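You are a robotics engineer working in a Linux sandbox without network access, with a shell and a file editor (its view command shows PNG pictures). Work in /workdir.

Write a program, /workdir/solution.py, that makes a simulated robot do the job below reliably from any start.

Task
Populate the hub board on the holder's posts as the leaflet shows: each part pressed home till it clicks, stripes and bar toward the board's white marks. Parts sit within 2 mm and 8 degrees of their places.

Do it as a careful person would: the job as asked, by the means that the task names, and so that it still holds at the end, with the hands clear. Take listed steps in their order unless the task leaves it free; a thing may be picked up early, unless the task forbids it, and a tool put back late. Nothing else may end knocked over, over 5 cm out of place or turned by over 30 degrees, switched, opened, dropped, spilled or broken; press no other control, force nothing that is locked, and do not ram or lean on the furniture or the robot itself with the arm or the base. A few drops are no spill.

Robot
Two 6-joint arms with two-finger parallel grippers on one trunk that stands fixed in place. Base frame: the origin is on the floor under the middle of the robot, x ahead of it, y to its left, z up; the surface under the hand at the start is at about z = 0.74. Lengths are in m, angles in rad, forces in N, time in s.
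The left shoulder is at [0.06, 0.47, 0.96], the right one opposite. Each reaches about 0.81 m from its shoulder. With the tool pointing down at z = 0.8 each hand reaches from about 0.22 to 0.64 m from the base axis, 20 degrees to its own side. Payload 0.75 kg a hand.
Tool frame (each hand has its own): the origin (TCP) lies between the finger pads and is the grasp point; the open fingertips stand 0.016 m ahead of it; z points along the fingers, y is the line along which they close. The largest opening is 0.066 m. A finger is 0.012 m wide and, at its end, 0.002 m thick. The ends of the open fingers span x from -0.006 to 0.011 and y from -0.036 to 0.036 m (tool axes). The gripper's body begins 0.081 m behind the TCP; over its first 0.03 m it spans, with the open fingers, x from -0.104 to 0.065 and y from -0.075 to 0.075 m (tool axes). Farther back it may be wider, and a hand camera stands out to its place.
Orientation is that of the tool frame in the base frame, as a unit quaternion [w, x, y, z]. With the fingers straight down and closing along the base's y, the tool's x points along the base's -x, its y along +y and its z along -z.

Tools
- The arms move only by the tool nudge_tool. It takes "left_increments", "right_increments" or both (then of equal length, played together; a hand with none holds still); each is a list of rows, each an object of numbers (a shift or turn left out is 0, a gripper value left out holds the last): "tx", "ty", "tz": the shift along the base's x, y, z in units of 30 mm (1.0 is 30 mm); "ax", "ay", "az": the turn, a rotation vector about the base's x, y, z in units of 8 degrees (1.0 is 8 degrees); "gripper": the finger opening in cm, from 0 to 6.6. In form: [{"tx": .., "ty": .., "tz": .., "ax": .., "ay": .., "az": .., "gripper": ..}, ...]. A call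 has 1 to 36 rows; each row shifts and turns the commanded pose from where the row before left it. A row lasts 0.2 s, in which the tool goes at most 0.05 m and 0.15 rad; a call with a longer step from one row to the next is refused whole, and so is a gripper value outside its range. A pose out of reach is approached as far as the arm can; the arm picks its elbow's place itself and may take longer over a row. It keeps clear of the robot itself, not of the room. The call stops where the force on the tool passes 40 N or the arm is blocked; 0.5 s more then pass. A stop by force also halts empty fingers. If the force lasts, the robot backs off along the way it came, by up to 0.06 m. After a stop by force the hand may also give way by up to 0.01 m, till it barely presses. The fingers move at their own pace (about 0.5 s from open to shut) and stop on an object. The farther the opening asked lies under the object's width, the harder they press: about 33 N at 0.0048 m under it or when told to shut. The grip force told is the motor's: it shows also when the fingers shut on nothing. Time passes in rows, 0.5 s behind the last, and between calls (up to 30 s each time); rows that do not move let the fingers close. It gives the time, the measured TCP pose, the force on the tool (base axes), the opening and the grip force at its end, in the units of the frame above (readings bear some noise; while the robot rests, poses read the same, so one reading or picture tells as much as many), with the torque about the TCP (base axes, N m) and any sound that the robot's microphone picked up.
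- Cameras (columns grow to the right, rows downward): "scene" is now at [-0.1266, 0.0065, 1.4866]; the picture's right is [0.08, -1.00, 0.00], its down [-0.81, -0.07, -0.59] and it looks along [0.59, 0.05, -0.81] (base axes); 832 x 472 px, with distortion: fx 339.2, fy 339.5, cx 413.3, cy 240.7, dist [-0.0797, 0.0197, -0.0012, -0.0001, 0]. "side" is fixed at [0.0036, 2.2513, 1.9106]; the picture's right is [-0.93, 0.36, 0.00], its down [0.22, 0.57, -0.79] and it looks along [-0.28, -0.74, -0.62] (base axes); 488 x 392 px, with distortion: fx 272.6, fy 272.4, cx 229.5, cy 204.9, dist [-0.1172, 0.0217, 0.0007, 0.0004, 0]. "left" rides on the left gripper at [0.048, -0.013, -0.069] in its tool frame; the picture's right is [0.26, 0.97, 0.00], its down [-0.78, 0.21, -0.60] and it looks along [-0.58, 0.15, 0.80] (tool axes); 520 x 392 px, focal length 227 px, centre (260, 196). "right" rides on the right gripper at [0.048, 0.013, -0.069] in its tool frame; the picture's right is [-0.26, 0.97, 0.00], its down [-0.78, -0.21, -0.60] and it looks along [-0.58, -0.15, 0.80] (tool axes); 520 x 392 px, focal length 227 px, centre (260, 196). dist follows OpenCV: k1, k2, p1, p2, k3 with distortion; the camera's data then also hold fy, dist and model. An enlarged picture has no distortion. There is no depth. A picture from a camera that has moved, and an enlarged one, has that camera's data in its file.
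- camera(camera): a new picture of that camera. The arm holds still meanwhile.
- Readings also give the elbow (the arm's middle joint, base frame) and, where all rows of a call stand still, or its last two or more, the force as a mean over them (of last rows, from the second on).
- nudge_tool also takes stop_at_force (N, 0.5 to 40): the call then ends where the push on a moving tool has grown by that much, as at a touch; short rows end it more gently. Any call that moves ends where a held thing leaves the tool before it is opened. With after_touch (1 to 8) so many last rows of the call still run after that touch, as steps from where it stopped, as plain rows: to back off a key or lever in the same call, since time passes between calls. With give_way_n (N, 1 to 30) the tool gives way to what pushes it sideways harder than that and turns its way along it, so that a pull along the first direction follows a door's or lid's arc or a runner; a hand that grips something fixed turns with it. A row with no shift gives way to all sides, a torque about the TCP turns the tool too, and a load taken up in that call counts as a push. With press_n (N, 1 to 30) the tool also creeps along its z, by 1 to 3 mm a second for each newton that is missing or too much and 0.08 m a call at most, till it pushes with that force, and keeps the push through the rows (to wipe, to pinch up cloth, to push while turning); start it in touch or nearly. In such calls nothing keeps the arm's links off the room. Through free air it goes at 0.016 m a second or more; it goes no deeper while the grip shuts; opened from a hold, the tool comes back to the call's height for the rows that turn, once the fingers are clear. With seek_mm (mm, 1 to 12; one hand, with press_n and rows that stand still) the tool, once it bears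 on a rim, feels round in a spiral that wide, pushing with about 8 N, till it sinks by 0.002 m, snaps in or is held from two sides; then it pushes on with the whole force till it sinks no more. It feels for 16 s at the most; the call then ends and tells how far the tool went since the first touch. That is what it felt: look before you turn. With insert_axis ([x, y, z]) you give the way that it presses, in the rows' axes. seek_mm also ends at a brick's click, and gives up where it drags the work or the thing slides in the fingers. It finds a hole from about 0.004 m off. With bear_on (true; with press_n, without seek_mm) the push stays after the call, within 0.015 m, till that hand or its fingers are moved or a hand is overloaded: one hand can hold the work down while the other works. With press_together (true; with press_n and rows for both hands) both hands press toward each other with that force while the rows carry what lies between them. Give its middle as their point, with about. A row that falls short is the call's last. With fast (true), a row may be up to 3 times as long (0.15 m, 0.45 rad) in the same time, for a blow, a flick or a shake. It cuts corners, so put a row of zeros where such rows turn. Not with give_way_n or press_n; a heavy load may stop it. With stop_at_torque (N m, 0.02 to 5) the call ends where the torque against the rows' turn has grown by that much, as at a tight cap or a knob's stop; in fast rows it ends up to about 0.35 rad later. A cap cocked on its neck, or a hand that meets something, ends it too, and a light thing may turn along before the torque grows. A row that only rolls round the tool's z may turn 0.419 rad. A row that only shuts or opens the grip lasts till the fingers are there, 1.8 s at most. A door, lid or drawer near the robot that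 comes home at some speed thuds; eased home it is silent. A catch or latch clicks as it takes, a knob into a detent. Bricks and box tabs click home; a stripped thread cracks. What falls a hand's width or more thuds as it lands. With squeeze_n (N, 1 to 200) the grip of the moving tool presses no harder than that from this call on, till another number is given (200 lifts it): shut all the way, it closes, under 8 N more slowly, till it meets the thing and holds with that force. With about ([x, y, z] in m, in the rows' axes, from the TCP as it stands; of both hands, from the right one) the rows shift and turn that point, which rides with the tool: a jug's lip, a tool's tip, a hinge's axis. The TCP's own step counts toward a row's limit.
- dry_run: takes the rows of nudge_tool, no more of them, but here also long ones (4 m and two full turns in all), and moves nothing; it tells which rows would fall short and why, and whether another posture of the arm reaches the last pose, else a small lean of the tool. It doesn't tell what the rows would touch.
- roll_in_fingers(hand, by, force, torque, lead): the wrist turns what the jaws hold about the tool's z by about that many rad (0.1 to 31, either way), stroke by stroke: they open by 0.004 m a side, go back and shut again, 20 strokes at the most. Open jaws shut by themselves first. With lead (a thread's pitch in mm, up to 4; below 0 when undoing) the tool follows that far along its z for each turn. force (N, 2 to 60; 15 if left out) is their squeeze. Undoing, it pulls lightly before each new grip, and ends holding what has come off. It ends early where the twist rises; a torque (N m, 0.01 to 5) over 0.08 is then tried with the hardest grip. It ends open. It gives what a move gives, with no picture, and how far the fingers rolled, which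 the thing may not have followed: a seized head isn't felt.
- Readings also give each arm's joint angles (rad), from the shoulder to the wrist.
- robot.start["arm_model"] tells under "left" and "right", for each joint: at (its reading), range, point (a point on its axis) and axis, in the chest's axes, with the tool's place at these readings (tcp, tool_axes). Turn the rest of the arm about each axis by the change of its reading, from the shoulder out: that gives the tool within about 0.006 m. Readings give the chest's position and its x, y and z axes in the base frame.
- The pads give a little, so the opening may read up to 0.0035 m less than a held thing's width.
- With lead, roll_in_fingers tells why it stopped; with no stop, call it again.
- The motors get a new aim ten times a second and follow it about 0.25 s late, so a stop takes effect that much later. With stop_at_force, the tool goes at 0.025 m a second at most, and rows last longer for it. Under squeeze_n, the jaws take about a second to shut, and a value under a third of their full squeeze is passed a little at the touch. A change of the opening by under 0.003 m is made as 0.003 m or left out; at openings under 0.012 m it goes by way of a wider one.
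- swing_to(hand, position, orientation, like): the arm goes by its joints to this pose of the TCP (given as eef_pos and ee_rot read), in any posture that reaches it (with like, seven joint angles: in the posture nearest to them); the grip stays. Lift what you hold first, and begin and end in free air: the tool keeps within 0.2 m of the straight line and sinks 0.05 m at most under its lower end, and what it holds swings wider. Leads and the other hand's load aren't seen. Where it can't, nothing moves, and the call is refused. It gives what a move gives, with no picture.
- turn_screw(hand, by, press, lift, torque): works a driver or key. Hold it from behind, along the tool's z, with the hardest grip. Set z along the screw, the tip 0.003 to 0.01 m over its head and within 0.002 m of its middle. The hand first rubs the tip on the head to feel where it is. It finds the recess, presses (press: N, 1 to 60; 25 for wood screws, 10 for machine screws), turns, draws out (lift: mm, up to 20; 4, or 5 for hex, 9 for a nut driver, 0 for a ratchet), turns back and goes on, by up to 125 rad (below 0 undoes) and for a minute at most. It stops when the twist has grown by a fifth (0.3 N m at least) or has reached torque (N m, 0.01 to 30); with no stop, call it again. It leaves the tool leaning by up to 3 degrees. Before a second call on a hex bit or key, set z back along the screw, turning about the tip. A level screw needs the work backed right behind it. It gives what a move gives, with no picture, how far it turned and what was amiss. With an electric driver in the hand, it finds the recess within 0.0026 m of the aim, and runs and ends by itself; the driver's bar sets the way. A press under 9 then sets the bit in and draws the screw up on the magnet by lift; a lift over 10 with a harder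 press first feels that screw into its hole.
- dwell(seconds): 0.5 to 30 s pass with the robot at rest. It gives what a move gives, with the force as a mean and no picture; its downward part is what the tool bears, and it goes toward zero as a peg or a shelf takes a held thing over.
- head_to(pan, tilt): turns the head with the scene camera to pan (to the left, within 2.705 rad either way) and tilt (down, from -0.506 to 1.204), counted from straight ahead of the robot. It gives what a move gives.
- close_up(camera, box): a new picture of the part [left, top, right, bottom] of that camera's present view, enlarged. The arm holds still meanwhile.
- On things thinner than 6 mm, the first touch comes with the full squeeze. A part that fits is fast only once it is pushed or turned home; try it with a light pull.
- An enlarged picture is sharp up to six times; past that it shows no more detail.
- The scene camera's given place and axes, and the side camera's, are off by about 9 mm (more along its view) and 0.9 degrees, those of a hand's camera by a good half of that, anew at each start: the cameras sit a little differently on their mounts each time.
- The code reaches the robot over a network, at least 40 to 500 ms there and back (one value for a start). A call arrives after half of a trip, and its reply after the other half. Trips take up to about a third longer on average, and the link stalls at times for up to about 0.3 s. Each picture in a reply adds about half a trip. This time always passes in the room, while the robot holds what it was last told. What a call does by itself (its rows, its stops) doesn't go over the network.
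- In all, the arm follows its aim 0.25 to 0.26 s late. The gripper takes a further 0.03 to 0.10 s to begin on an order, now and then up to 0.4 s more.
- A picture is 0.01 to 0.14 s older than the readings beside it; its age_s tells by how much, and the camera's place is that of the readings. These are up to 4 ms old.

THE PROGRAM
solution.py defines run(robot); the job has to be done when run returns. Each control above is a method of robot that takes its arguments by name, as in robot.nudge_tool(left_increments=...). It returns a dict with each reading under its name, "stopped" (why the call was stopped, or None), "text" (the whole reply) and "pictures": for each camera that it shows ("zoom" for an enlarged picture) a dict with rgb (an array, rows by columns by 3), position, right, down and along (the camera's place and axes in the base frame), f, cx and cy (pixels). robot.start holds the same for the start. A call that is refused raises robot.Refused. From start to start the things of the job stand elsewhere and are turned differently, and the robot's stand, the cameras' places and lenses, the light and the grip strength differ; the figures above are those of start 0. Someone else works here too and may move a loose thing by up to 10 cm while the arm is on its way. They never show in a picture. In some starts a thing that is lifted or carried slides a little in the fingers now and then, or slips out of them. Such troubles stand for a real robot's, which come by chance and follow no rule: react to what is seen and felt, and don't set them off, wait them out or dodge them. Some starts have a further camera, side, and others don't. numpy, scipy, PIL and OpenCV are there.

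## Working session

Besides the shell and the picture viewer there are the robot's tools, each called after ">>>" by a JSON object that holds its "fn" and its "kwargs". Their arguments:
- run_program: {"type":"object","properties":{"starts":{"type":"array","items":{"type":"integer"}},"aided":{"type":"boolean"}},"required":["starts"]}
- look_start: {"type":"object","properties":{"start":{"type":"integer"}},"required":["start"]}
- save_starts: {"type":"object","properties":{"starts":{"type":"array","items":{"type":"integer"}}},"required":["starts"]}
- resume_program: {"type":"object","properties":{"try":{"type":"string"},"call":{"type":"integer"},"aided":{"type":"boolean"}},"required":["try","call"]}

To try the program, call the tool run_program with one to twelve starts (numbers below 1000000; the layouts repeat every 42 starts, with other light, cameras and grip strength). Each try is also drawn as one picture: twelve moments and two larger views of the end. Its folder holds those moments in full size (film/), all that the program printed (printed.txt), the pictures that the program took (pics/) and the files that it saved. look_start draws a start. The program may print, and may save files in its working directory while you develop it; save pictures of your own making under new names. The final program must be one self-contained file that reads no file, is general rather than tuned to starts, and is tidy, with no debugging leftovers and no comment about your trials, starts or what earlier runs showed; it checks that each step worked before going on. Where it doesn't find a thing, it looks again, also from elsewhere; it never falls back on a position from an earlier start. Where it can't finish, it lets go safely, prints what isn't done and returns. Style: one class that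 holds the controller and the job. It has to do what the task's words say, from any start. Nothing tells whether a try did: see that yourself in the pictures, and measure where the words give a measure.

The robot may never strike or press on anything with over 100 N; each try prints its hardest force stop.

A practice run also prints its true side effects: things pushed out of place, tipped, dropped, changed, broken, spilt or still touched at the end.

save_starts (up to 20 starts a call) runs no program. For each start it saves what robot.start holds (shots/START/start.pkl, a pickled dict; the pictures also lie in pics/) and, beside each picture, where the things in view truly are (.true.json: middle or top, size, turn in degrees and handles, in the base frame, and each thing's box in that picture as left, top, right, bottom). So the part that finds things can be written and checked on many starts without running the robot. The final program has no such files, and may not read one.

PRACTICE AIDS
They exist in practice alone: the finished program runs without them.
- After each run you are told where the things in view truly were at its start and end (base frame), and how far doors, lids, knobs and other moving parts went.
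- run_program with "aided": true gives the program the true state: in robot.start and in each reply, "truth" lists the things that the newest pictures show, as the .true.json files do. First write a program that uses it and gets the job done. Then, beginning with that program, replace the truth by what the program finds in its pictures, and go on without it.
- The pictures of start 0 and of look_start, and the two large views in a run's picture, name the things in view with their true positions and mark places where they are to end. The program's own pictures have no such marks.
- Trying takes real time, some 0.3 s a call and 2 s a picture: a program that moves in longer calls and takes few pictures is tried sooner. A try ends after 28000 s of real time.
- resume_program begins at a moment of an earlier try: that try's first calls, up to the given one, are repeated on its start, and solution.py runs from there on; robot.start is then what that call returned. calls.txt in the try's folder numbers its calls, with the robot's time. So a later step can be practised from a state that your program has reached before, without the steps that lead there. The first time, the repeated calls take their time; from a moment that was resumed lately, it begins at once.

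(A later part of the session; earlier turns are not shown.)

```bash
cd /workdir && cat src/g_parts.py
```

```text
    def views_of_hold(self, hand, watched=None):
        """Views of a held part from the hand's own camera and from the other's, the latter lined up on the fingers."""
        arm = self.arms[hand]
        point = middle_of(arm.part.kind, self.tool(hand) @ arm.part.hold)
        pictures = [self.picture(hand, point, 46)]
        if watched:
            watched.screens = self.screens(HANDS)
            offset, found = register(view_of(watched, point, 25), finger_model(arm.gap), self.tool(hand), 3)
            watched.camera = shift(-offset * (found > 4)) @ watched.camera
            pictures.append(watched)
        return [view_of(picture, point, 25, aim) for picture, aim in zip(pictures, (.1, .5))]

    def fit_hold(self, hand, views, from_below=False):
        """Find how a part sits in a hand; true if the views show that clearly.

        How the coil is turned about its axis shows only from below; other views leave that as it is.
        """
        arm, tool = self.arms[hand], self.tool(hand)
        kind, hold = arm.part.kind, arm.part.hold
        model, spread, blind = part_model(kind), doubt([.06, .2, .06], [1.5, .4, 1.5], tool), kind == 'coil' and not from_below
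        rolls = [0.] if blind or not PARTS[kind].round else np.arange(0, np.pi, .2) if from_below else np.arange(-.6, .7, .3)
        pivots, rolls = grid(np.arange(-.72, .73, .08), rolls)
        near = about(spin(EY, pivots), TIP - 3 * EZ) @ hold @ spin(EZ, rolls)
        spread[:3, :3] += .2 ** 2 * rolls.any() * np.outer(*[(tool @ hold)[:3, 2]] * 2)
        for guesses, reach in ((near, 4), (hold_guesses(kind, arm.gap), 9)):
            T = np.concatenate([[tool @ hold], search(model, tool @ guesses, views, reach, keep=8)])
            fits = refine(model, np.concatenate([T, *lookalikes(kind, T[:2, None])]), views, doubt=spread)
            fit = max(fits, key=lambda fit: fit.score - norm(middle_of(kind, fit.pose) - middle_of(kind, tool @ hold))
                      - 4 * norm(twist(inverse(tool @ hold) @ fit.pose) * [1, 1, 1 - .7 * from_below]))
            if fit.share > .42:
                arm.part.hold = inverse(tool) @ fit.pose @ spin(EZ, -blind * twist(inverse(tool @ hold) @ fit.pose)[2])
                return True
        return False

    def check_hold(self, hand):
        """Measure a hand's hold, with the other hand's help if need be; true if that succeeds."""
        part = self.arms[hand].part
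        made_out = self.fit_hold(hand, self.views_of_hold(hand))
        for _ in range(2):
            if not made_out:
                made_out = self.fit_hold(hand, self.views_of_hold(hand, self.watch(hand)))
                self.setbacks += not made_out
        return self.check_pins(hand) if made_out and part.kind == 'coil' else made_out

    def check_pins(self, hand):
        """Measure a hold with the part's pins turned toward the other hand's camera; true if that succeeds."""
        other, part = OTHER[hand], self.arms[hand].part
        around, slant = grid(np.arange(12) * np.pi / 6, (.55, .7))
        views = self.mount(other) @ spin(EX, .4) @ shift(150 * EZ) @ spin(EZ, around) @ spin(EX, slant)
        meeting = self.plan_meeting(hand, hold_set(views, 0., 0.), 0)
        if meeting is None:
            return False
        self.make_room(hand, meeting.q, 50)
        self.travel(hand, meeting.q)
        T = self.tool(hand) @ part.hold
        self.travel(other, self.solve(other, T @ inverse(meeting.offer.hold)), 66)
        return self.fit_hold(hand, self.views_of_hold(hand, self.picture(other, middle_of(part.kind, T), 46)), True)

    def make_room(self, hand, q, distance):
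        """Park the other arm if it is within some distance of where this one is to go."""
        if self.apart(hand, q) < distance:
            self.park(OTHER[hand])

    def watch(self, hand, marks=()):
        """A picture, by the other hand, of the part that this one holds and of some further places."""
        arm = self.arms[hand]
        kind, T = arm.part.kind, self.tool(hand) @ arm.part.hold
        pins = np.array([(x, y, -3.) for x, y in PARTS[kind].pins])[[0, 1, -2, -1]]
        marks = np.vstack([apply(T, np.vstack([pins, np.outer((.2, .5, .8), PARTS[kind].size[2] * EZ)])), *marks])
        return self.look(middle_of(kind, T), 46, [self.lens(hand)], (135, 170, 210), (.3, .5, .75), marks)

    # ------------------------------------------------------------ planning

    def open_seats(self):
        """The seats still to fill, in the leaflet's order and within a step from the robot's middle outward."""
        side = self.plates['mat'][1, 3]
        return [seat for step in STEPS for seat in sorted(step, key=lambda seat: abs(side - seat[1])) if seat not in self.filled]

    def seat_poses(self, seat):
        return [self.plates['board'] @ seat_pose(seat) @ spin(EZ, i * np.pi) for i in range(PARTS[seat[0]].turns)]

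    def rate_at_seat(self, hand, holds, seat, clearance=1.6):
        """The holds by which a hand can press a part home, with the way round that it then sits."""
        holds = with_cost(holds, pressing_cost(holds) + 7 * wobbly(seat[0], holds.width), index=np.arange(len(holds.cost)))
        return joined([self.rate(hand, with_cost(holds, 0., way_round=np.full(len(holds.cost), i)), T, clearance)
                       for i, T in enumerate(self.seat_poses(seat))])

    def takers(self, seat):
        """For each hand, a varied choice of the holds by which it can press a part home."""
        rated = {hand: self.rate_at_seat(hand, upright_holds(seat[0]), seat) for hand in HANDS}
        return {hand: subset(holds, self.cheapest(holds.cost, 700, 4.)) for hand, holds in rated.items()}

    def plan_pick(self, part, seat, takers, relay):
        """The cheapest way to bring a loose part to a seat: its cost, and the hand and the hold to begin with.

        Relay is the cost of laying the part down once more on the way.
        """
        self.map_room(part)
        plans = [Record(cost=np.inf)]
        for hand in HANDS:
            picks = self.rate(hand, picking_holds(part.kind, part.pose), part.pose)
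            cost, direct = picks.cost + relay, self.rate_at_seat(hand, picks, seat)
            np.minimum.at(cost, direct.index, direct.cost)
            covered = apply(inverse(picks.hold), TIP - 4 * EZ)[:, 2] - 3 * picks.hold[:, 2, 2]
            sample = np.concatenate([self.cheapest(picks.cost + k * covered, 8, 2.5) for k in (1.2, .5, .2, 0)])
            for i in sample if len(takers[OTHER[hand]].cost) else ():
                if picks.cost[i] + HANDOVER_COST < cost.min():
                    onward = takers[OTHER[hand]].cost + crossing_cost(picks.hold[i], picks.width[i], takers[OTHER[hand]])
                    cost[i] = min(cost[i], picks.cost[i] + HANDOVER_COST + np.sort(onward)[:3].mean())
            plans += [Record(cost=cost[i], hand=hand, part=part, pick=subset(picks, i), rough=False) for i in self.cheapest(cost)]
        if min(plan.cost for plan in plans) > relay + 6:
            plans.append(self.plan_lift(part, relay))
        self.map_room()
        return min(plans, key=lambda plan: plan.cost)

    def plan_lift(self, part, relay=0.):
        """The cheapest way to lift a loose part only to lay it down elsewhere."""
        self.map_room(part)
        plans = [Record(cost=np.inf)]
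        for rough, hand in product((False, True), HANDS):
            if not rough or min(plan.cost for plan in plans) > relay + 8:
                picks = self.rough_picks(hand, part) if rough else self.rate(hand, picking_holds(part.kind, part.pose), part.pose)
                plans += [Record(cost=picks.cost[i] + relay, hand=hand, part=part, pick=subset(picks, i), rough=rough)
                          for i in self.cheapest(picks.cost)]
        self.map_room()
        return min(plans, key=lambda plan: plan.cost)

    def rough_picks(self, hand, part):
        """Grips from any side on a part that is hard to get at, found by varying the best ones again and again."""
        points, centre = hull_points(part.kind), apply(part.pose, PARTS[part.kind].size[2] / 2 * EZ)
        tools = shift(centre) @ level_tools(np.arange(24) * np.pi / 12, np.arange(-1, 1.1, .2)) @ shift(-TIP)
        for spread in (1.4, 1.2, 1., 1., .7, .5, .3):
            steps = self.random.normal(0, spread, (1600, 6))
            tools = self.random.choice(tools, len(steps)) @ about(shift(2.5 * steps[:, :3]) @ turn(.1 * steps[:, 3:]), TIP)
            across = apply(inverse(tools) @ part.pose, points)[..., 1]
            tools, width = tools @ shift(np.outer((across.max(1) + across.min(1)) / 2, EY)), np.ceil(np.ptp(across, axis=1))
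            holds, room = inverse(tools) @ part.pose, np.tile(headroom(self.reliefs[3], tools, FINE_BODY_SKIN) / 2, (2, 1))
            for w in np.unique(width):
                room[0, width == w] = headroom(self.reliefs[0], tools[width == w], finger_skin(w - 1, 7.))
            skew = 1 - np.abs(holds[:, 1, :3]).max(1)
            cost = (5 + strain(hand, self.solve(hand, tools)) + 15 * skew + 12 * tools[:, 2, 1] ** 2
                    + 30 / (bite(part.kind, holds)[0] + .1) + 3 * np.maximum(2 - room, 0).sum(0))
            best = np.argsort(cost)[:50]
            picks = Record(tool=tools[best], hold=holds[best], width=width[best], cost=cost[best], travel=np.full(50, 6.))
            tools = picks.tool
        return with_cost(picks, np.where(room[:, best].min(0) > -2.5, 0, np.inf))

    def plan_meeting(self, giver, offers, standoff=STANDOFF):
        """Where the hands best meet, and by which of the holds on offer the other one comes to the part; or None."""
        taker, part = OTHER[giver], self.arms[giver].part
        x, y, z = grid(self.plates['mat'][0, 3] - np.array([110, 70]), (-45, 0, 45), (795, 820, 850, 880))
        T = pose(Rotation.random(9000, self.random).as_matrix(), np.c_[x, y, z][self.random.integers(len(x), size=9000)])

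        def postures(hand, tools):
            (near, near_cost), (far, far_cost) = (self.in_free_air(hand, tools @ shift(-back * EZ)) for back in (0, standoff))
            cost = (near_cost + far_cost) / 2 + .15 * np.abs(near - self.arms[hand].q).max(1)
            return near, far, np.where(np.abs(near - far).max(1) < .6, cost, np.inf)
        q, _, cost = postures(giver, T @ inverse(part.hold))
        live, plans = cost < 3, []
        T, q, cost = T[live], q[live], cost[live] + (T[live, 2, 3] - 795) / 50
        for offer in (subset(offers, i) for i in self.cheapest(offers.cost, 14, 1.)):
            near, far, total = postures(taker, T @ inverse(offer.hold))
            total += offer.cost + cost
            total[(self.apart(taker, near, q, 3) < 3) | (self.apart(taker, far, q) < 14)] = np.inf
            plans += [Record(cost=total[i], offer=offer, q=q[i]) for i in self.cheapest(total)]
        return min(plans, key=lambda plan: plan.cost, default=None)

    def free_places(self):
        """A few level, open places in front of the holder, the best first."""
        mat = self.plates['mat']
        u, v = grid(np.arange(-200, 201, 8), np.arange(-135, 1, 8))
        places = apply(mat, np.c_[u, v, 0 * u])
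        places[:, 2] = height_at(self.ground, places)
        radii = np.array([9, 13, 18, 24, 30])
        around = places[:, None, None] + radii[:, None, None] * direction(np.arange(18) * np.pi / 9)
        rise = height_at(self.reliefs[3], around) - places[:, 2, None, None]
        room = np.cumprod((rise < .5).all(2), 1).sum(1) * (height_at(self.ground, around[:, :2]) > places[:, 2, None, None] - .5).all((1, 2))
        taken = (within(footprint(self.plates['holder'], HOLDER_SIZE)[:, :2], places[:, :2], 14)
                 | (height_at(self.reliefs[12], places) > np.minimum(places[:, 2], FOAM_TOP) + 1))
        cost = np.where((room > 1) & ~taken, -room, np.inf)
        return [places[i] for y in (-70, 0, 70) for i in self.cheapest(cost + norm(places[:, :2] - (370, y)) / 50)]

    # ------------------------------------------------------------ handling the parts

    def pick_up(self, plan):
        """Take a loose part, after a last look at it from the hand that comes for it."""
        hand, part, pick, arm = plan.hand, plan.part, plan.pick, self.arms[plan.hand]
        up = unit(EZ - pick.tool[:3, 1] * pick.tool[2, 1])
        self.travel(hand, self.solve(hand, shift(35 * up) @ pick.tool), pick.width + 18)
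        point = middle_of(part.kind, part.pose)
        fit = track(part_model(part.kind), part.pose, [view_of(self.picture(hand, point, 50), point, 25, .05)], 5,
                    doubt([.03, .03, .06], [2.5, 2.5, .15]))
        self.loose = [other for other in self.loose if other is not part]
        self.losses.append((part.kind, point))
        self.map_room()
        if fit.share < .45:
            raise RuntimeError(f'a {part.kind} is not where it was')
        T = shift(middle_of(part.kind, fit.pose) - point) @ about(spin(EZ, twist(fit.pose @ inverse(part.pose))[2]), point) @ pick.tool
        T[2, 3] = pick.tool[2, 3]
        self.close_on(hand, T, pick.width, pick.travel, -12 * up, plan.rough,
                      GENTLE if plan.rough or wobbly(part.kind, pick.width) else FIRM)
        hold = inverse(self.tool(hand)) @ fit.pose
        hold[1, 3] -= apply(hold, PARTS[part.kind].size[2] / 2 * EZ)[1] * (not plan.rough)
        arm.part = Record(kind=part.kind, hold=hold, known=False if plan.rough else None, pins_seen=False)
        self.losses.pop()
        self.withdraw(hand, 38 * EZ)

    def plan_rest(self, hand, attitudes):
        """A few ways for a hand to let its part go at each of the open places, in any of these attitudes."""
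        part, plans, drops = self.arms[hand].part, [], np.repeat((.5, 2.5, 6.), len(attitudes))
        lowest = apply(attitudes, hull_points(part.kind))[..., 2].min(1)
        for place in self.free_places():
            T = np.tile(shift(place - middle_of(part.kind, attitudes) * [1, 1, 0] - np.outer(lowest, EZ)) @ attitudes, (3, 1, 1))
            holds = with_cost(subset(one_hold(part.kind, part.hold), np.zeros(len(T), int)), drops, pose=T)
            holds = self.rate(hand, holds, shift(np.outer(drops, EZ)) @ T)
            plans += [subset(holds, i) for i in self.cheapest(holds.cost, 6, 4.)]
        return plans

    def put_down(self, hand):
        """Lay the held part at an open place, turned so that it is easy to bring to its seat from there."""
        part = self.arms[hand].part
        if part.known is None:
            self.fit_hold(hand, self.views_of_hold(hand))
        seat = max((seat for seat in self.open_seats() + SEATS if seat[0] == part.kind), key=lambda seat: seat not in self.filled)
        attitudes, takers = resting_attitudes(part.kind), self.takers(seat)
        stable = np.abs(attitudes[:, 2, 2]) > .5 if part.kind == 'chip' else attitudes[:, 2, 2] < .5
        plans = self.plan_rest(hand, attitudes[stable])
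        plans = plans or self.plan_rest(hand, pose(Rotation.random(2000, self.random).as_matrix()))
        if not plans:
            raise RuntimeError(f'there is no room to put a {part.kind} down')
        plan = min(plans, key=lambda plan: plan.cost + self.plan_pick(Record(kind=part.kind, pose=plan.pose), seat, takers,
                                                                      2 * RELAY_COST).cost)
        self.travel(hand, self.solve(hand, shift(30 * EZ) @ plan.tool))
        self.settle(hand, shift(7 * EZ) @ plan.tool, -8 * EZ, 1.5)
        self.come_in(hand, plan.tool, -8 * EZ)
        self.losses.append((part.kind, middle_of(part.kind, plan.pose)))
        self.let_go(hand, plan.travel)
        self.withdraw(hand, 35 * EZ)
        found, _ = self.examine(self.losses[-1][1], [part.kind])
        if found:
            self.losses.pop()
            self.loose.append(found)
            self.map_room()

    def hand_over(self, giver, meeting):
        """Let the other hand take the held part by a hold that suits its seat."""
        taker, part, offer = OTHER[giver], self.arms[giver].part, meeting.offer
        self.make_room(giver, meeting.q, 50)
        self.travel(giver, meeting.q)
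        self.grip(giver, 0)
        goal = self.tool(giver) @ part.hold @ inverse(offer.hold)
        self.travel(taker, self.solve(taker, goal @ shift(-STANDOFF * EZ)), offer.width + 16)
        self.follow(taker, [self.straight(taker, self.tool(taker), goal @ shift(-28 * EZ))], 12.)
        self.grip(taker, offer.width + 16)
        picture = self.picture(taker, middle_of(part.kind, self.tool(giver) @ part.hold), 46)
        seen_from = picture.camera
        part.known = self.fit_hold(giver, self.views_of_hold(giver, picture))
        T = self.tool(giver) @ part.hold
        takers = subset(meeting.takers, norm(twist(inverse(goal) @ T @ inverse(meeting.takers.hold))) < .45)
        cost = takers.cost + crossing_cost(part.hold, self.arms[giver].gap + 1, takers)
        cost += 3 * norm(twist(inverse(goal) @ T @ inverse(takers.hold))) + strain(taker, self.solve(taker, T @ inverse(takers.hold)))
        if not part.known or cost.min(initial=np.inf) == np.inf:
            self.withdraw(taker, -40 * goal[:3, 2])
            raise RuntimeError(f'a {part.kind} cannot be handed over as it is held')
        offer, T = subset(takers, cost.argmin()), seen_from @ inverse(picture.camera) @ T
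        goal = T @ inverse(offer.hold)
        self.close_on(taker, goal, offer.width, 7, 11 * goal[:3, 2])
        self.arms[taker].part = Record(kind=part.kind, hold=inverse(self.tool(taker)) @ T, known=None, pins_seen=part.pins_seen)
        self.arms[taker].part.hold[1, 3] = offer.hold[1, 3]
        self.let_go(giver, 6)
        self.draw_apart(giver)

    # ------------------------------------------------------------ seating a part

    def measure_at_seat(self, hand, seat):
        """Measure the board and the held part in the same two views; true if the part is made out."""
        arm, model, (width, depth, height) = self.arms[hand], board_model(self.filled), PARTS[seat[0]].size
        holes = apply(self.seat_poses(seat)[0], np.array([(x, y, 1.) for x, y in PARTS[seat[0]].pins[:2]]))
        arm.squeeze = FIRM
        self.grip(hand, 0)
        if arm.gap < 1.5:
            raise RuntimeError(f'a {seat[0]} has slipped out')
        views = self.views_of_hold(hand, self.watch(hand, holes))
        body = placed(self.tool(hand) @ arm.part.hold, [box_solid(np.array([-width, width, -depth, depth, 0, 2 * height]) / 2)])
        beside = [Record(**{**vars(view), 'screens': view.screens + placed(inverse(view.camera), body)}) for view in views]
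        fit = track(model, self.plates['board'], beside, 4, doubt([.002, .002, .02], [3, 3, 1.5]))
        if fit.share < .42:
            self.withdraw(hand, 30 * EZ)
            self.park(hand)
            self.sight_holder()
            self.plates['board'] = self.board_home()
            self.map_room()
            raise RuntimeError('the board is not where it was')
        self.plates['board'], self.plates['holder'] = fit.pose, fit.pose @ shift((HOLDER_TOP - BOARD_ON_POSTS) * EZ)
        self.map_room()
        for view, print_view in zip(views, beside):
            view.camera, view.doubt = shift(-register(print_view, model, fit.pose, 1.)[0]) @ view.camera, .08
        return self.fit_hold(hand, views)

    def feel_in(self, hand, home, wander):
        """Tap the pins on the board, correcting each tap by the last, until they drop into their holes."""
        arm = self.arms[hand]
        length = pin_length(arm.part.kind)
        for gain in (.6, .5, .45, .4, .4, .35, .35, .35):
            aside = np.r_[self.random.normal(0, wander, 2), 0]
            self.come_in(hand, shift(aside + (length - TAP_DEPTH) * EZ) @ home @ inverse(arm.part.hold), -(TAP_DEPTH + 4) * EZ, 0)
            error = apply(self.tool(hand) @ arm.part.hold, -length * EZ) - home[:3, 3]
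            if error[2] < -1.6:
                return
            arm.bias = arm.bias - np.r_[(error - aside)[:2] * gain, error[2] > .6]

    def press(self, hand, point, way):
        """Press straight down with a point of the tool, step by step, till there is a snap or it has sunk by way."""
        arm, snaps = self.arms[hand], self.snaps
        q, start = arm.q, apply(self.tool(hand), point)
        give = -jacobian(hand, q + arm.calibration[:6], point)[2] / STIFFNESS
        with suppress(RuntimeError):
            for force in range(8, 52, 3):
                self.send(hand, [q + force * give], rest=1)
                moved = apply(self.tool(hand), point) - start
                if self.snaps > snaps or norm(arm.force) > 36 or moved[2] < -way or norm(moved[:2]) > 2.5:
                    break
        self.send(hand, [arm.q], rest=1)

    def work_in(self, hand, seat, option):
        """Bring the held part over its seat, feel it into its holes and press it till it is home.

        A part that stands in its holes but resists is gripped anew, so that it can straighten.
        """
        arm, snaps, length, presses = self.arms[hand], self.snaps, pin_length(seat[0]), 0
        self.travel(hand, self.solve(hand, shift(28 * EZ) @ option.tool))
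        self.come_in(hand, shift((length + 5) * EZ) @ option.tool, -7 * EZ)
        for attempt in range(12):
            made_out = self.measure_at_seat(hand, seat)
            home = self.seat_poses(seat)[option.way_round]
            offset = inverse(home) @ self.tool(hand) @ arm.part.hold
            tips = apply(offset, -length * EZ)
            entered = tips[2] < -1.2 and norm(tips[:2]) < 1
            if self.snaps > snaps or made_out and entered and presses == 2 and offset[2, 3] < .4:
                return
            if not (made_out or entered):
                raise RuntimeError(f'the held {seat[0]} is not made out')
            if presses and entered and tips[2] < -2:
                self.grip(hand, arm.gap + 4)
                self.grip(hand, 0)
            if entered and presses < 2 and abs(twist(offset)[2]) < (.25 if PARTS[seat[0]].round else .09):
                self.press(hand, arm.part.hold[:3, 3], offset[2, 3] + 1)
                presses += 1
            elif tips[2] < -1:
                self.withdraw(hand, (6 - tips[2]) * EZ)
                presses = 0
            elif option.way_round in self.rate_at_seat(hand, one_hold(seat[0], arm.part.hold), seat, -.3).way_round:
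                hover = shift((length + 2.2) * EZ) @ home @ inverse(arm.part.hold)
                self.make_room(hand, self.solve(hand, hover), 8)
                self.settle(hand, hover, -8 * EZ, 1.1)
                self.feel_in(hand, home, .05 * attempt + .01)
                presses = 0
            else:
                raise RuntimeError(f'the hold of a {seat[0]} does not suit its seat')
            if self.snaps > snaps:
                return
        arm.part.known = False
        raise RuntimeError(f'a {seat[0]} does not go into its holes')

    def insert(self, hand, seat, option):
        """Seat the held part and let it go."""
        snaps = self.snaps
        try:
            self.work_in(hand, seat, option)
        except RuntimeError:
            if self.snaps == snaps:
                raise
        self.filled += (seat,)
        self.map_room()
        self.let_go(hand, option.travel)
        self.withdraw(hand, 32 * EZ)

    def advance(self, seat):
        """Take the next step toward filling a seat; true once it is filled."""
        if seat in self.filled:
            return True
        kind, hand, relay = seat[0], self.carrier(), RELAY_COST + 3 * min(self.setbacks, 3)
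        if hand is None:
            self.search_for(kind)
            takers = self.takers(seat)
            plans = [self.plan_pick(part, seat, takers, relay) for part in self.loose if part.kind == kind]
            plan = min(plans, key=lambda plan: plan.cost, default=Record(cost=np.inf))
            if plan.cost == np.inf:
                raise RuntimeError(f'no {kind} is within reach')
            return self.pick_up(plan)
        part = self.arms[hand].part
        if part.known is None:
            part.known = self.check_hold(hand)
        if part.known and part.kind == kind:
            options = self.rate_at_seat(hand, one_hold(kind, part.hold), seat, .2)
            takers = self.rate_at_seat(OTHER[hand], upright_holds(kind), seat)
            offers = with_cost(takers, crossing_cost(part.hold, self.arms[hand].gap + 1, takers))
            if options.cost.min(initial=np.inf) < min(offers.cost.min(initial=np.inf) + HANDOVER_COST, relay) + 3:
                if kind in KEYED and not part.pins_seen:
                    part.known = part.pins_seen = self.check_pins(hand)
                    return False
                return self.insert(hand, seat, subset(options, options.cost.argmin()))
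            meeting = self.plan_meeting(hand, offers)
            if meeting:
                meeting.takers = takers
                return self.hand_over(hand, meeting)
        self.setbacks += .5
        return self.put_down(hand)

    # ------------------------------------------------------------ the whole job

    def bring_near(self):
        """Take the next step toward moving the parts that the growing board would cut off; true when none is left."""
        if self.carrier():
            return self.put_down(self.carrier())
        board, filled, plans = self.plates['board'], self.filled, []
        for part in self.loose if self.setbacks < 5 else ():
            if apply(inverse(self.plates['holder']), part.pose[:3, 3])[1] > -75:
                last = max(i for i, step in enumerate(STEPS) if any(seat[0] == part.kind for seat in step))
                self.plates['board'], self.filled = self.board_home(), tuple(sum(STEPS[:last + 1], []))
                later = self.plan_lift(part).cost
                self.plates['board'], self.filled = board, filled
                plan = self.plan_lift(part)
                plans += [plan] if later > max(9, plan.cost + 2) else []
        return self.pick_up(min(plans, key=lambda plan: plan.cost)) if plans else True

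    def stand_clear(self):
        """Take the next step toward having both hands empty and parked; true once they are."""
        hand = self.carrier()
        if hand:
            return self.lower_board(hand) if self.arms[hand].part.kind == 'board' else self.put_down(hand)
        self.park_both()
        return True

    def recover(self):
        """After a setback, find out what the hands still hold, and bring them clear of each other and of the table."""
        for hand, arm in self.arms.items():
            if arm.part is not None:
                self.grip(hand, 0)
                if arm.gap > 1.5:
                    arm.part.known = arm.part.known and None
                    continue
                if arm.part.kind == 'board':
                    self.plates['board'] = self.tool(hand) @ arm.part.hold
                    self.plates['board'][2, 3] = BOARD_ON_RISERS
                else:
                    self.losses.append((arm.part.kind, apply(self.tool(hand), TIP)))
            if arm.pinching or arm.part is not None:
                self.let_go(hand, 5)
        if norm(apply(self.tool('left'), TIP) - apply(self.tool('right'), TIP)) < STANDOFF - 15:
            self.draw_apart(OTHER[self.carrier() or 'left'])
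        for hand, arm in self.arms.items():
            if self.lowest(hand, arm.q) < SAFE_HEIGHT - 25:
                self.make_room(hand, self.solve(hand, shift(30 * EZ) @ self.tool(hand)), 5)
                self.withdraw(hand, 30 * EZ)

    def persist(self, tries, step, *arguments):
        """Repeat a step until it tells that its aim is met, recovering from what goes wrong."""
        self.setbacks, trouble = 0, None
        for _ in range(tries):
            try:
                if trouble:
                    self.recover()
                trouble = None
                if step(*arguments):
                    return
            except (RuntimeError, self.robot.Refused) as error:
                self.setbacks, trouble = self.setbacks + 1, error
        raise RuntimeError(trouble or 'a step took too many tries')

    def assemble(self):
        """Do the whole job, or as much of it as can be done."""
        try:
            self.persist(4, self.calibrate)
            self.persist(4, self.survey, set(PARTS), .17)
            self.persist(24, self.bring_near)
            self.persist(16, self.mount_board)
            self.persist(4, self.survey, set(PARTS), .12)
            self.persist(24, self.bring_near)
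            for seat in self.open_seats():
                self.persist(36, self.advance, seat)
        except RuntimeError as trouble:
            print(f"Not done, as {trouble}: {', '.join(seat[0] for seat in SEATS if seat not in self.filled)}.")
        try:
            self.persist(8, self.stand_clear)
        except RuntimeError as trouble:
            print(f'The hands are not clear, as {trouble}.')


def run(robot):
    HubAssembler(robot).assemble()
```

```bash
cd /workdir && cat src/b_kit.py src/d_plan.py
```

```text
# ---------------------------------------------------------------- the kit

TABLE, MAT_TOP, FOAM_TOP, HOLDER_TOP, BOARD_ON_RISERS, BOARD_ON_POSTS = 740., 750., 757.8, 753., 765.6, 768.4
SAFE_HEIGHT = 800.          # the hand's outline stays above this while it swings
MAT_SIZE, FOAM_SIZE, HOLDER_SIZE, BOARD_SIZE = (440, 300), (112, 116), (150, 140), (120, 110)
BOARD_START, HOLDER_PLACE = (-150, 75), (0, 30)
RISER_SIZE, RISER_PLACES = (12, 84), ((-178, 75), (-122, 75))
FOAM_PLACE = {'left foam': (-150, -72), 'right foam': (150, -40)}
FOAM_SEATS = {'left foam': 'fuse usb fuse host fuse small_cap usb small_cap fuse',
              'right foam': 'fuse coil usb jack chip small_cap small_cap usb fuse'}
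POSTS = np.array([(u, v, 0.) for u in (-55, 55) for v in (-50, 50)])
HEADER_SIZE, HEADER_OFFSET, CHIP_SEAT = (21.4, 3., 8.5), 7.62, (0, 40)


def pair(x):
    return [(-x, 0), (x, 0)]


# size: the body; pins and fine: places of the long and the short pins; hole: radii of a long pin and its hole;
# outline: what the board prints round the seat; turns: how many ways round the part may sit.
PARTS = {name: Record(**{'round': False, 'fine': [], 'turns': 1, 'colour': None, **data}) for name, data in dict(
    chip=dict(size=(22, 19, 4.1), pins=[(2.54 * (i - 3.5), s * HEADER_OFFSET) for i in range(8) for s in (-1, 1)],
              hole=(.34, .5), outline=(23.8, 20.8), colour='green'),
    crystal=dict(size=(10.3, 4, 13), pins=pair(2.44), hole=(.37, .65), outline=(12.6, 5.9), turns=2),
    fuse=dict(size=(8.4, 4, 8.55), pins=pair(2.54), hole=(.38, .65), outline=(9.9, 5.8), turns=2, colour='red'),
    small_cap=dict(size=(7.8, 7.8, 12.25), pins=pair(1.75), hole=(.35, .65), outline=(5.7,), round=True, colour='blue'),
    coil=dict(size=(12, 12, 14), pins=pair(3.75), hole=(.42, .65), outline=(6.75,), round=True, turns=2,
              colour='copper'),
    large_cap=dict(size=(12.2, 12.2, 20.3), pins=pair(2.5), hole=(.4, .65), outline=(7.95,), round=True,
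                   colour='black'),
    jack=dict(size=(9.6, 10, 14.1), pins=pair(3.2) + [(0, 3.2)], hole=(.57, .9), outline=(11.5, 11.4),
              colour='black'),
    host=dict(size=(12, 10.8, 15.55), pins=pair(5.4), fine=list(product((-1.25, 1.25), (1.2, 3.4))),
              hole=(.58, .9), outline=(13.4, 12.3)),
    usb=dict(size=(14.25, 6.2, 14.5), pins=pair(6.5), fine=[(x, 2) for x in (-3.5, -1, 1, 3.5)],
             hole=(.55, .9), outline=(15.4, 7.3)),
).items()}
KEYED = ('jack', 'host', 'usb')
PIN_LENGTH, FINE_LENGTH, CHIP_PIN_LENGTH, CHIP_SPACER = 4.35, 3.5, 5.5, 2.5

COLUMNS = (-42, -14, 14, 42)
STEPS = [[('chip', *CHIP_SEAT), ('crystal', 0, 16)],
         [('fuse', u, -23) for u in COLUMNS],
         [('small_cap', u, -4) for u in COLUMNS],
         [('coil', 30, 17), ('large_cap', -30, 17)],
         [('jack', 37, 41), ('host', -37, 41)],
         [('usb', u, -42) for u in COLUMNS]]
SEATS = [seat for step in STEPS for seat in step]


def pin_length(kind):
    return CHIP_PIN_LENGTH if kind == 'chip' else PIN_LENGTH


def seat_pose(seat):
    """Where a part sits when it is home, in the board's frame."""
    kind, u, v = seat
    return shift([u, v, HEADER_SIZE[2] if kind == 'chip' else 0])


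def hole_pattern(seats):
    return np.array([(u + x, v + y, 0) for kind, u, v in seats for x, y in PARTS[kind].pins + PARTS[kind].fine])


HOLES = {name: hole_pattern([(kind, 40 * (i % 3 - 1), 42 * (1 - i // 3)) for i, kind in enumerate(kinds.split())])
         for name, kinds in FOAM_SEATS.items()}
HOLES['board on risers'] = HOLES['board'] = hole_pattern(SEATS[1:])

# ---------------------------------------------------------------- edge models
# An edge element is a row: place (3), tangent (3), radius if it is the limb of a rounded shape, weight.


def line(a, b, weight=1., limb=0., step=1.2):
    a, b = np.array(a, float), np.array(b, float)
    n = max(1, round(norm(b - a) / step))
    along = (np.arange(n) + .5) / n
    return np.c_[a + along[:, None] * (b - a), np.tile([*unit(b - a), limb, weight * norm(b - a) / n], (n, 1))]


def limbs(a, b, radius, weight=1.):
    return np.vstack([line(a, b, weight, side * radius, 1.) for side in (-1, 1)])


def ring(radius, centre, weight=1., arc=(0, 2 * np.pi), step=1.2):
    length = radius * (arc[1] - arc[0])
    n = max(round(length / step), round(1.3 * (arc[1] - arc[0])))
    angle = arc[0] + (np.arange(n) + .5) * (arc[1] - arc[0]) / n
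    return np.c_[centre + radius * direction(angle), direction(angle + np.pi / 2),
                 np.tile([0, weight * length / n], (n, 1))]


def rectangle(size, centre, weight=1., step=1.4):
    corners = [centre + np.array([i * size[0], j * size[1], 0]) / 2 for i, j in ((-1, -1), (1, -1), (1, 1), (-1, 1))]
    return np.vstack([line(corners[i - 1], corners[i], weight, step=step) for i in range(4)])


def box(size, foot=ORIGIN, weight=1., bevel=0.):
    corners = np.stack(grid((-1, 1), (-1, 1), (-1, 1)), -1) * (np.array(size) / 2 - bevel) + foot + size[2] / 2 * EZ
    ends = [(corners[i], corners[i | bit]) for i in range(8) for bit in (1, 2, 4) if not i & bit]
    return np.vstack([limbs(a, b, bevel, weight) if bevel else line(a, b, weight, step=1.4) for a, b in ends])


def pin_edges(places, radius, length, weight):
    edges = np.vstack([limbs((x, y, .4 - length), (x, y, -.3), radius, weight) for x, y in places])
    edges[:, 6] *= np.clip((edges[:, 2] + length) / 2.2 + .25, 0, 1)
    return edges


def block(size, foot=ORIGIN):
    """An upright box as a solid: x, y, bottom, top, half width, half depth (0 for a cylinder)."""
    return foot[0], foot[1], foot[2], foot[2] + size[2], size[0] / 2, size[1] / 2


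def edge_model(edges, solids=(), middle=ORIGIN, paint=(), stripe=()):
    """Edges that the solids can hide; those of a stripe, printed round the z axis, also fade toward the limb."""
    return Record(edges=np.vstack([*edges, *stripe]).astype(np.float32), plain=sum(map(len, edges)), solids=solids,
                  middle=np.array(middle, float), paint=paint)


def sleeve(radius, angles, heights):
    """Points on a cylinder, each with its normal."""
    angle, z = grid(angles, heights)
    return np.c_[radius * direction(angle) + np.outer(z, EZ), direction(angle)]


def faces(size, foot=ORIGIN):
    """Points on a box, each with its normal."""
    a, b = grid((-.6, 0, .6), (-.6, 0, .6))
    return np.vstack([np.c_[(side * n + np.outer(a, np.roll(n, 1)) + np.outer(b, np.roll(n, 2)) + EZ) * size / 2 + foot,
                            np.tile(side * n, (len(a), 1))] for n in np.eye(3) for side in (-1, 1)])


@lru_cache(None)
def part_model(kind):
    """Edges, solids and patches of colour (colour, weight, points with normals) of a part."""
    part = PARTS[kind]
    (width, depth, height), radius = part.size, part.size[0] / 2
    edges = [pin_edges(part.pins, part.hole[0], pin_length(kind), {'chip': .4, 'coil': 2.5}.get(kind, 1.5))]
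    solids, paint, stripe, circle = [block(part.size)], [], [], np.arange(12) * np.pi / 6
    if part.fine:
        edges += [pin_edges(part.fine, .31, FINE_LENGTH, 1.5), rectangle(part.size, (height - 8.8) * EZ, .3)]
    if kind == 'chip':
        card, feet = (width, depth, height - CHIP_SPACER), [s * HEADER_OFFSET * EY for s in (-1, 1)]
        blocks = [(card, CHIP_SPACER * EZ), ((9.9, 3.9, 1.6), np.array([.9, 0, height]))]
        blocks += [((20.3, 2.54, CHIP_SPACER), foot) for foot in feet]
        edges += [box(*piece, weight) for piece, weight in zip(blocks, (1, .4, .6, .6))]
        edges += [rectangle((3.2, 11.2), np.array([-9, 0, height]))]
        solids = [block(*piece) for piece in blocks]
        bar = np.array([(-9, y, height, 0, 0, 1) for y in np.linspace(-4, 4, 9)])
        paint = [('green', 8, faces((width - 3, depth, card[2]), CHIP_SPACER * EZ)), ('white', 25, bar), ('dim', 25, bar * [-1, 1, 1, 1, 1, 1])]
    elif kind == 'crystal':
        x = (width - depth) / 2
        for r, z, weight in ((2., height, 1), (2.35, 0, 1), (2.35, .8, .5)):
            edges += [line((-x, s * r, z), (x, s * r, z), weight) for s in (-1, 1)]
            edges += [ring(r, (s * x, 0, z), weight, (-s * np.pi / 2, (2 - s) * np.pi / 2)) for s in (-1, 1)]
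        edges += [limbs((s * x, 0, .8), (s * x, 0, height), 2.) for s in (-1, 1)]
        solids = [(0, 0, 0, height, x + .2, 2.)] + [(s * x, 0, 0, height, 2., 0) for s in (-1, 1)]
    elif kind == 'coil':
        flanges = ((0, 2.5), (height - 2.5, height))
        edges += [ring(radius, z * EZ) for z in np.ravel(flanges)] + [limbs(a * EZ, b * EZ, radius) for a, b in flanges]
        edges += [limbs(2.5 * EZ, (height - 2.5) * EZ, 5.65, .5)]
        solids = [(0, 0, a, b, radius, 0) for a, b in flanges] + [(0, 0, 0, height, 5.65, 0)]
        paint = [('copper', 20, sleeve(5.65, circle, (4, 6, 8, 10)))]
    elif part.round:
        half, low, high, disc = .6, 2.5 + radius / 10, height - .65, radius - .7
        chord = np.array([.18, np.sqrt(1 - .18 ** 2), 0]) * disc + height * EZ
        edges += [limbs(2.5 * EZ, (height - .5) * EZ, radius), limbs(.5 * EZ, 1.3 * EZ, radius), ring(radius - .35, .1 * EZ),
                  ring(radius - .15, 2.3 * EZ, .5), ring(radius - .2, (height - .3) * EZ, .7),
                  ring(disc, height * EZ, 1, (1.4, 2 * np.pi - 1.4)), line(chord, chord * [1, -1, 1], 3)]
        stripe = [ring(radius, z * EZ, 1, (-half, half)) for z in (low, high)]
        stripe += [line(radius * direction(a) + low * EZ, radius * direction(a) + high * EZ) for a in (-half, half)]
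        solids, levels = [(0, 0, .3, height - .1, radius - .2, 0)], np.linspace(low + 1, high - 1, 5)
        paint = [(part.colour, 20, sleeve(radius, circle[2:-1], levels)),
                 ('white', 15, sleeve(radius, (-.35, 0, .35), levels)),
                 ('dim', 15, sleeve(radius, np.pi + np.array([-.35, 0, .35]), levels))]
    elif kind == 'fuse':
        edges += [box(part.size, bevel=.4)]
        solids = [block((width, depth - .5, height - .5), .25 * EZ), block((width - .5, depth, height - .5), .25 * EZ),
                  block((width - .5, depth - .5, height))]
        paint = [('red', 20, faces(part.size))]
    elif kind == 'jack':
        edges += [box(part.size), ring(3., height * EZ, .6)]
        edges += [line((x, depth / 2 + .15, 1), (x, depth / 2 + .15, height), 1.3) for x in (-1.5, 1.5)]
        paint = [('black', 15, faces(part.size))]
    else:
        edges += [box(part.size)]
    return edge_model(edges, solids, (height - pin_length(kind)) / 2 * EZ, paint, stripe)


@lru_cache(None)
def board_model(filled=()):
    """The board's print and headers, with the parts that fill these seats standing in the way."""
    feet = [np.r_[CHIP_SEAT, 0] + s * HEADER_OFFSET * EY for s in (-1, 1)]
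    edges = [box(HEADER_SIZE, foot, .7) for foot in feet] + [ring(4., post, .5) for post in POSTS]
    edges += [rectangle(BOARD_SIZE, ORIGIN, .2, 2.)]
    for kind, u, v in SEATS:
        part, centre = PARTS[kind], np.array([u, v, 0.])
        for size in (np.array(part.outline) + margin * len(part.outline) for margin in (-.2, .2)):
            edges += [rectangle(size, centre, .4) if len(size) == 2 else ring(size[0], centre, .4, step=1.5)]
        if kind != 'chip':
            for places, r, weight in ((part.pins, part.hole[1], 1), (part.fine, .5, .3)):
                for x, y in places:
                    edges += [ring(r, centre + (x, y, 0), 2), ring(r + .6, centre + (x, y, 0), weight)]
    solids = [block(HEADER_SIZE, foot) for foot in feet]
    for seat in filled:
        x, y, low, high, a, b = block(PARTS[seat[0]].size, seat_pose(seat)[:3, 3] - .3 * EZ)
        solids.append((x, y, low, high, a, 0 if PARTS[seat[0]].round else b))
    return edge_model(edges, solids)


def finger_model(gap):
    edges, corners = [], ((0, 0), (1, 0), (1, 1), (0, 1))
    for side, i in product((-1, 1), range(4)):
        end = finger_point(side, gap, *corners[i], 0.)
        edges += [line(finger_point(side, gap, *corners[i - 1], 0.), end, 1.5, step=.9),
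                  line(end, finger_point(side, gap, *corners[i], 16.), .7)]
    return edge_model(edges, middle=TIP)


@lru_cache(None)
def holder_model():
    thickness = HOLDER_TOP - MAT_TOP
    return edge_model([box((*HOLDER_SIZE, thickness), -thickness * EZ)], [block((*HOLDER_SIZE, thickness), -thickness * EZ)])


@lru_cache(None)
def hull_points(kind):
    """Points whose hull is the part."""
    points = [(x, y, -pin_length(kind)) for x, y in PARTS[kind].pins]
    for x, y, bottom, top, a, b in part_model(kind).solids:
        rim = np.stack(grid((-a, a), (-b, b), [0]), -1) if b else a * direction(np.arange(24) * np.pi / 12)
        points += [*(rim + (x, y, bottom)), *(rim + (x, y, top))]
    return np.array(points)


def middle_of(kind, T):
    return apply(T, part_model(kind).middle)


def lookalikes(kind, T):
    """The poses, this one among them, in which a part's body fills about the same room."""
    size, turns = np.array(PARTS[kind].size), Rotation.create_group('O').as_matrix()
    return T @ about(pose(turns[np.abs(np.abs(turns) @ size - size).max(1) < 1.3]), size[2] / 2 * EZ)


def resting_faces(kind):
    """The directions, in a part's frame, that can point up while it rests."""
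    if kind == 'chip':
        return np.array([EZ, -EZ, EY, -EY, EX, -EX])
    count = 18 if PARTS[kind].round else 4
    return np.vstack([direction(np.arange(count) * 2 * np.pi / count), -EZ, EZ])


@lru_cache(None)
def resting_attitudes(kind):
    up = resting_faces(kind)
    return (spin(EZ, np.arange(45) * 2 * np.pi / 45)[:, None] @ inverse(frame(up, np.roll(up, 1, 1) + .01))).reshape(-1, 4, 4)


def levelling(kind, T):
    """The rotation vectors that would lay a part, at each of these poses, on the nearest face."""
    up, faces = T[..., 2, :3], resting_faces(kind)
    face = faces[np.argmax(up @ faces.T, -1)]
    if PARTS[kind].round:
        face = np.where(face[..., 2:] == 0, unit(up * [1, 1, 0]), face)
    return np.cross((T[..., :3, :3] @ face[..., None])[..., 0], EZ)


# ---------------------------------------------------------------- room for the hands
# A relief is a map of the height of whatever stands on the table, one cell to the mm.

RELIEF_CORNER, RELIEF_SIZE = np.array([100, -560]), (800, 1120)
FINGER_ROOM = ((3., 0, 5.), (4., 1, 2.), (6., 2, .5), (9., 3, 0.))      # travel of the fingers, margin, cost
TIP_CLEARANCE = .85


def footprint(T, size):
    return apply(T, np.array([(-1, -1, 0), (1, -1, 0), (1, 1, 0), (-1, 1, 0)]) * np.r_[size[:2], 0] / 2)


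def raise_relief(relief, points, height):
    cells = cv2.convexHull(np.round((points[:, :2] - RELIEF_CORNER)[:, ::-1]).astype(np.int32))
    x, y, w, h = cv2.boundingRect(np.clip(cells, 0, np.array(RELIEF_SIZE[::-1], np.int32) - 1))
    patch = cv2.fillConvexPoly(np.zeros((h, w), np.float32), cells - np.int32([x, y]), float(height))
    np.maximum(relief[y:y + h, x:x + w], patch, out=relief[y:y + h, x:x + w])


def widened(relief, radius):
    return cv2.dilate(relief, cv2.getStructuringElement(cv2.MORPH_ELLIPSE, (2 * radius + 1,) * 2))


def height_at(relief, points):
    x, y = (np.clip((points[..., i] - RELIEF_CORNER[i] + .5).astype(int), 0, RELIEF_SIZE[i] - 1) for i in (0, 1))
    return relief[x, y]


def headroom(relief, T, points):
    """How far points that ride with each of the poses stay above the relief."""
    points = apply(T.astype(np.float32), points.astype(np.float32))
    return (points[..., 2] - height_at(relief, points)).min(-1)


# ---------------------------------------------------------------- holds
# A hold is a part's pose in the tool's frame. A set of holds has, for each, the width between the fingers and a cost.

def hold_set(holds, width, cost):
    return Record(hold=holds, width=np.broadcast_to(width, len(holds)), cost=np.broadcast_to(cost, len(holds)))


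def subset(holds, index):
    return Record(**{name: values[index] for name, values in vars(holds).items()})


def joined(sets):
    return Record(**{name: np.concatenate([vars(one)[name] for one in sets]) for name in vars(sets[0])})


def with_cost(holds, cost, **fields):
    """Those holds whose cost stays finite with this added."""
    holds = Record(**{**vars(holds), **fields, 'cost': holds.cost + cost})
    return subset(holds, holds.cost < np.inf)


def with_slant(holds):
    """The holds, also slanted to either side by as much as the fingers toe in; that adds some reach."""
    return joined([with_cost(holds, 12 * abs(angle), hold=about(spin(EX, angle), TIP) @ holds.hold)
                   for angle in (0, -FLARE_INNER, FLARE_INNER)])


def width_in(kind, holds):
    """The width of a part between the fingers."""
    return np.round(2 * np.ptp(apply(holds, hull_points(kind))[..., 1], axis=-1)) / 2


def bite(kind, holds):
    """The area of a part that the pads surely cover, and how far its middle lies beside the part's axis."""
    part, steps = PARTS[kind], np.linspace(-.43, .43, 7)
    core = np.array(part.size) * ((0, 0, 1) if part.round else {'chip': (1, 1, .5), 'crystal': (.8, .6, 1)}.get(kind, 1))
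    points = np.unique(np.stack(grid(steps, steps, np.linspace(-.95, -.05, 10)), -1) * core, axis=0) + part.size[2] * EZ
    x, _, z = np.moveaxis(apply(holds.astype(np.float32), points.astype(np.float32)), -1, 0)
    back = TIP_END - z
    inside = np.min([back, x - TIP_LOW + FLARE_LOW * back, TIP_HIGH + FLARE_HIGH * back - x], 0)
    weight = np.clip((inside - 1) / 2 if part.round else (inside - .3) / 1.2, 0, 1)
    across = np.cross(holds[:, 1, :3], EZ)
    area = weight.mean(1) * core[2] * np.maximum(np.abs(across) @ core, 4)
    return area, np.abs((weight @ points * across).sum(1)) / (weight.sum(1) + 1e-6)


def bite_cost(kind, holds):
    area = bite(kind, holds)[0]
    return np.where(area > 4, 20 / (area + 1e-6), np.inf)


@lru_cache(None)
def hold_family(kind, quarter):
    """The holds that squeeze a part along its x axis (quarter 0) or along its y axis (quarter 1)."""
    size = PARTS[kind].size
    low = CHIP_SPACER if kind == 'chip' else 0
    pitch, across, depth = grid(np.radians(np.arange(-180, 180, 10)), np.arange(-7.5, 8, 1.5), np.linspace(-.6, 1.2, 13))
    extent = np.maximum(np.abs(np.sin(pitch)) * size[1 - quarter] + np.abs(np.cos(pitch)) * (size[2] - low), 4.5) / 2
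    holds = inverse(frame(-EZ, EY, (size[2] + low) / 2 * EZ) @ spin(EZ, -quarter * np.pi / 2) @ spin(EY, pitch)
                    @ shift(np.outer(across, EX) + np.outer(depth * extent, EZ) - TIP))
    return with_cost(hold_set(holds, size[quarter], 0.), bite_cost(kind, holds), aside=bite(kind, holds)[1])


def one_hold(kind, hold):
    area, aside = bite(kind, hold[None])
    return with_cost(hold_set(hold[None], width_in(kind, hold), 0.), 20 / (area + 2), aside=aside)


def square_holds(kind, angles, keep=lambda holds: slice(None)):
    """The holds that squeeze a part along directions at these angles from its x axis."""
    sets = []
    for angle in angles:
        quarter = 0 if PARTS[kind].round else round(angle / (np.pi / 2)) % 2
        family = hold_family(kind, quarter)
        family = subset(family, keep(family))
        family.hold = family.hold @ spin(EZ, quarter * np.pi / 2 - angle)
        sets.append(family)
    return joined(sets)


def squeeze_angles(kind, count=24):
    count = count if PARTS[kind].round else 4
    return np.arange(count) * 2 * np.pi / count


def pressing_cost(holds):
    """What it costs that a part is held at a slant, or beside its axis, when it is pressed home."""
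    slant = np.arccos(np.clip(-holds.hold[:, 2, 2], -1, 1))
    return np.where(slant < 1.2, (holds.aside / 2.2) ** 2 + 25 * np.maximum(slant - .7, 0) ** 2, np.inf)


def wobbly(kind, width):
    """Whether a part is held by rounded ends, between which a hard grip makes it roll over."""
    return (kind == 'crystal') & (width > 7)


@lru_cache(None)
def upright_holds(kind):
    """The holds from above that suit pressing a part home."""
    holds = square_holds(kind, squeeze_angles(kind), lambda holds: (holds.aside < 2.2) & (holds.hold[:, 2, 2] < -.55) & (
        np.arange(len(holds.cost)) % (3 if PARTS[kind].round else 1) == 0))
    return with_slant(holds) if kind == 'chip' else holds


def picking_holds(kind, T):
    """The square holds by which a part at this pose can be taken from above."""
    angles = squeeze_angles(kind, 12)
    if PARTS[kind].round and abs(T[2, 2]) < .95:
        angles = np.arctan2(T[2, 1], T[2, 0]) + np.array([-1, 1]) * np.pi / 2
    holds = square_holds(kind, angles)
    tools = T @ inverse(holds.hold)
    holds = with_cost(holds, np.where((tools[:, 2, 2] < -.45) & (np.abs(tools[:, 2, 1]) < .6), 4 * tools[:, 2, 1] ** 2, np.inf))
    return with_slant(holds) if kind == 'chip' else holds


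def level_tools(headings, pitches):
    """Orientations of the tool with the fingers side by side, leaning by each pitch toward each heading."""
    angle, pitch = grid(headings, pitches)
    return spin(EZ, angle) @ frame(-EZ, -EX) @ spin(EY, pitch)


def board_holds():
    """The holds across the board's two headers."""
    tools = level_tools((0, np.pi), np.radians(np.arange(-65, 66, 5)))
    places = np.r_[CHIP_SEAT, 2.6] + np.outer(np.abs(tools[:, 2, 0]) * (TIP_HIGH - TIP_LOW) / 2, EZ)
    return with_slant(hold_set(inverse(shift(places) @ tools @ shift(-TIP)), 2 * HEADER_OFFSET + HEADER_SIZE[1], 0.))


def crossing_cost(hold, width, others):
    """What it costs one hand to take a part by each of the other holds while the second has this hold of it."""
    T = hold @ inverse(others.hold)
    balls = BALLS[2:, :3], BALLS[2:, 3]
    room = np.where(T[:, 2, 2] < .2, gap_between(balls, (apply(T, balls[0]), balls[1])) - 5, -1)
    for other_width in np.unique(others.width):
        live = np.flatnonzero((others.width == other_width) & (room > 0))
        for D, a, b in ((T[live], width, other_width), (inverse(T[live]), other_width, width)):
            skin = apply(D.astype(np.float32), finger_skin(b - 1, 7.).astype(np.float32))
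            room[live] = np.minimum(room[live], distance_to(finger_solids(a - 1, 7.), skin).min(-1))
    return np.where(room > .9, 3 * np.maximum(1 - room / 3.5, 0) ** 2, np.inf)


def hold_guesses(kind, gap):
    """Holds, centred between the fingertips, that agree with the opening that the fingers came to."""
    pitch, angle = grid(np.radians(np.arange(0, 360, 6)), squeeze_angles(kind, 18))
    holds = shift(TIP) @ inverse(spin(EZ, angle) @ frame(-EZ, EY, PARTS[kind].size[2] / 2 * EZ) @ spin(EY, pitch))
    misfit = np.abs(width_in(kind, holds) - 1 - gap)
    return holds[misfit < misfit.min() + 1.5]
```

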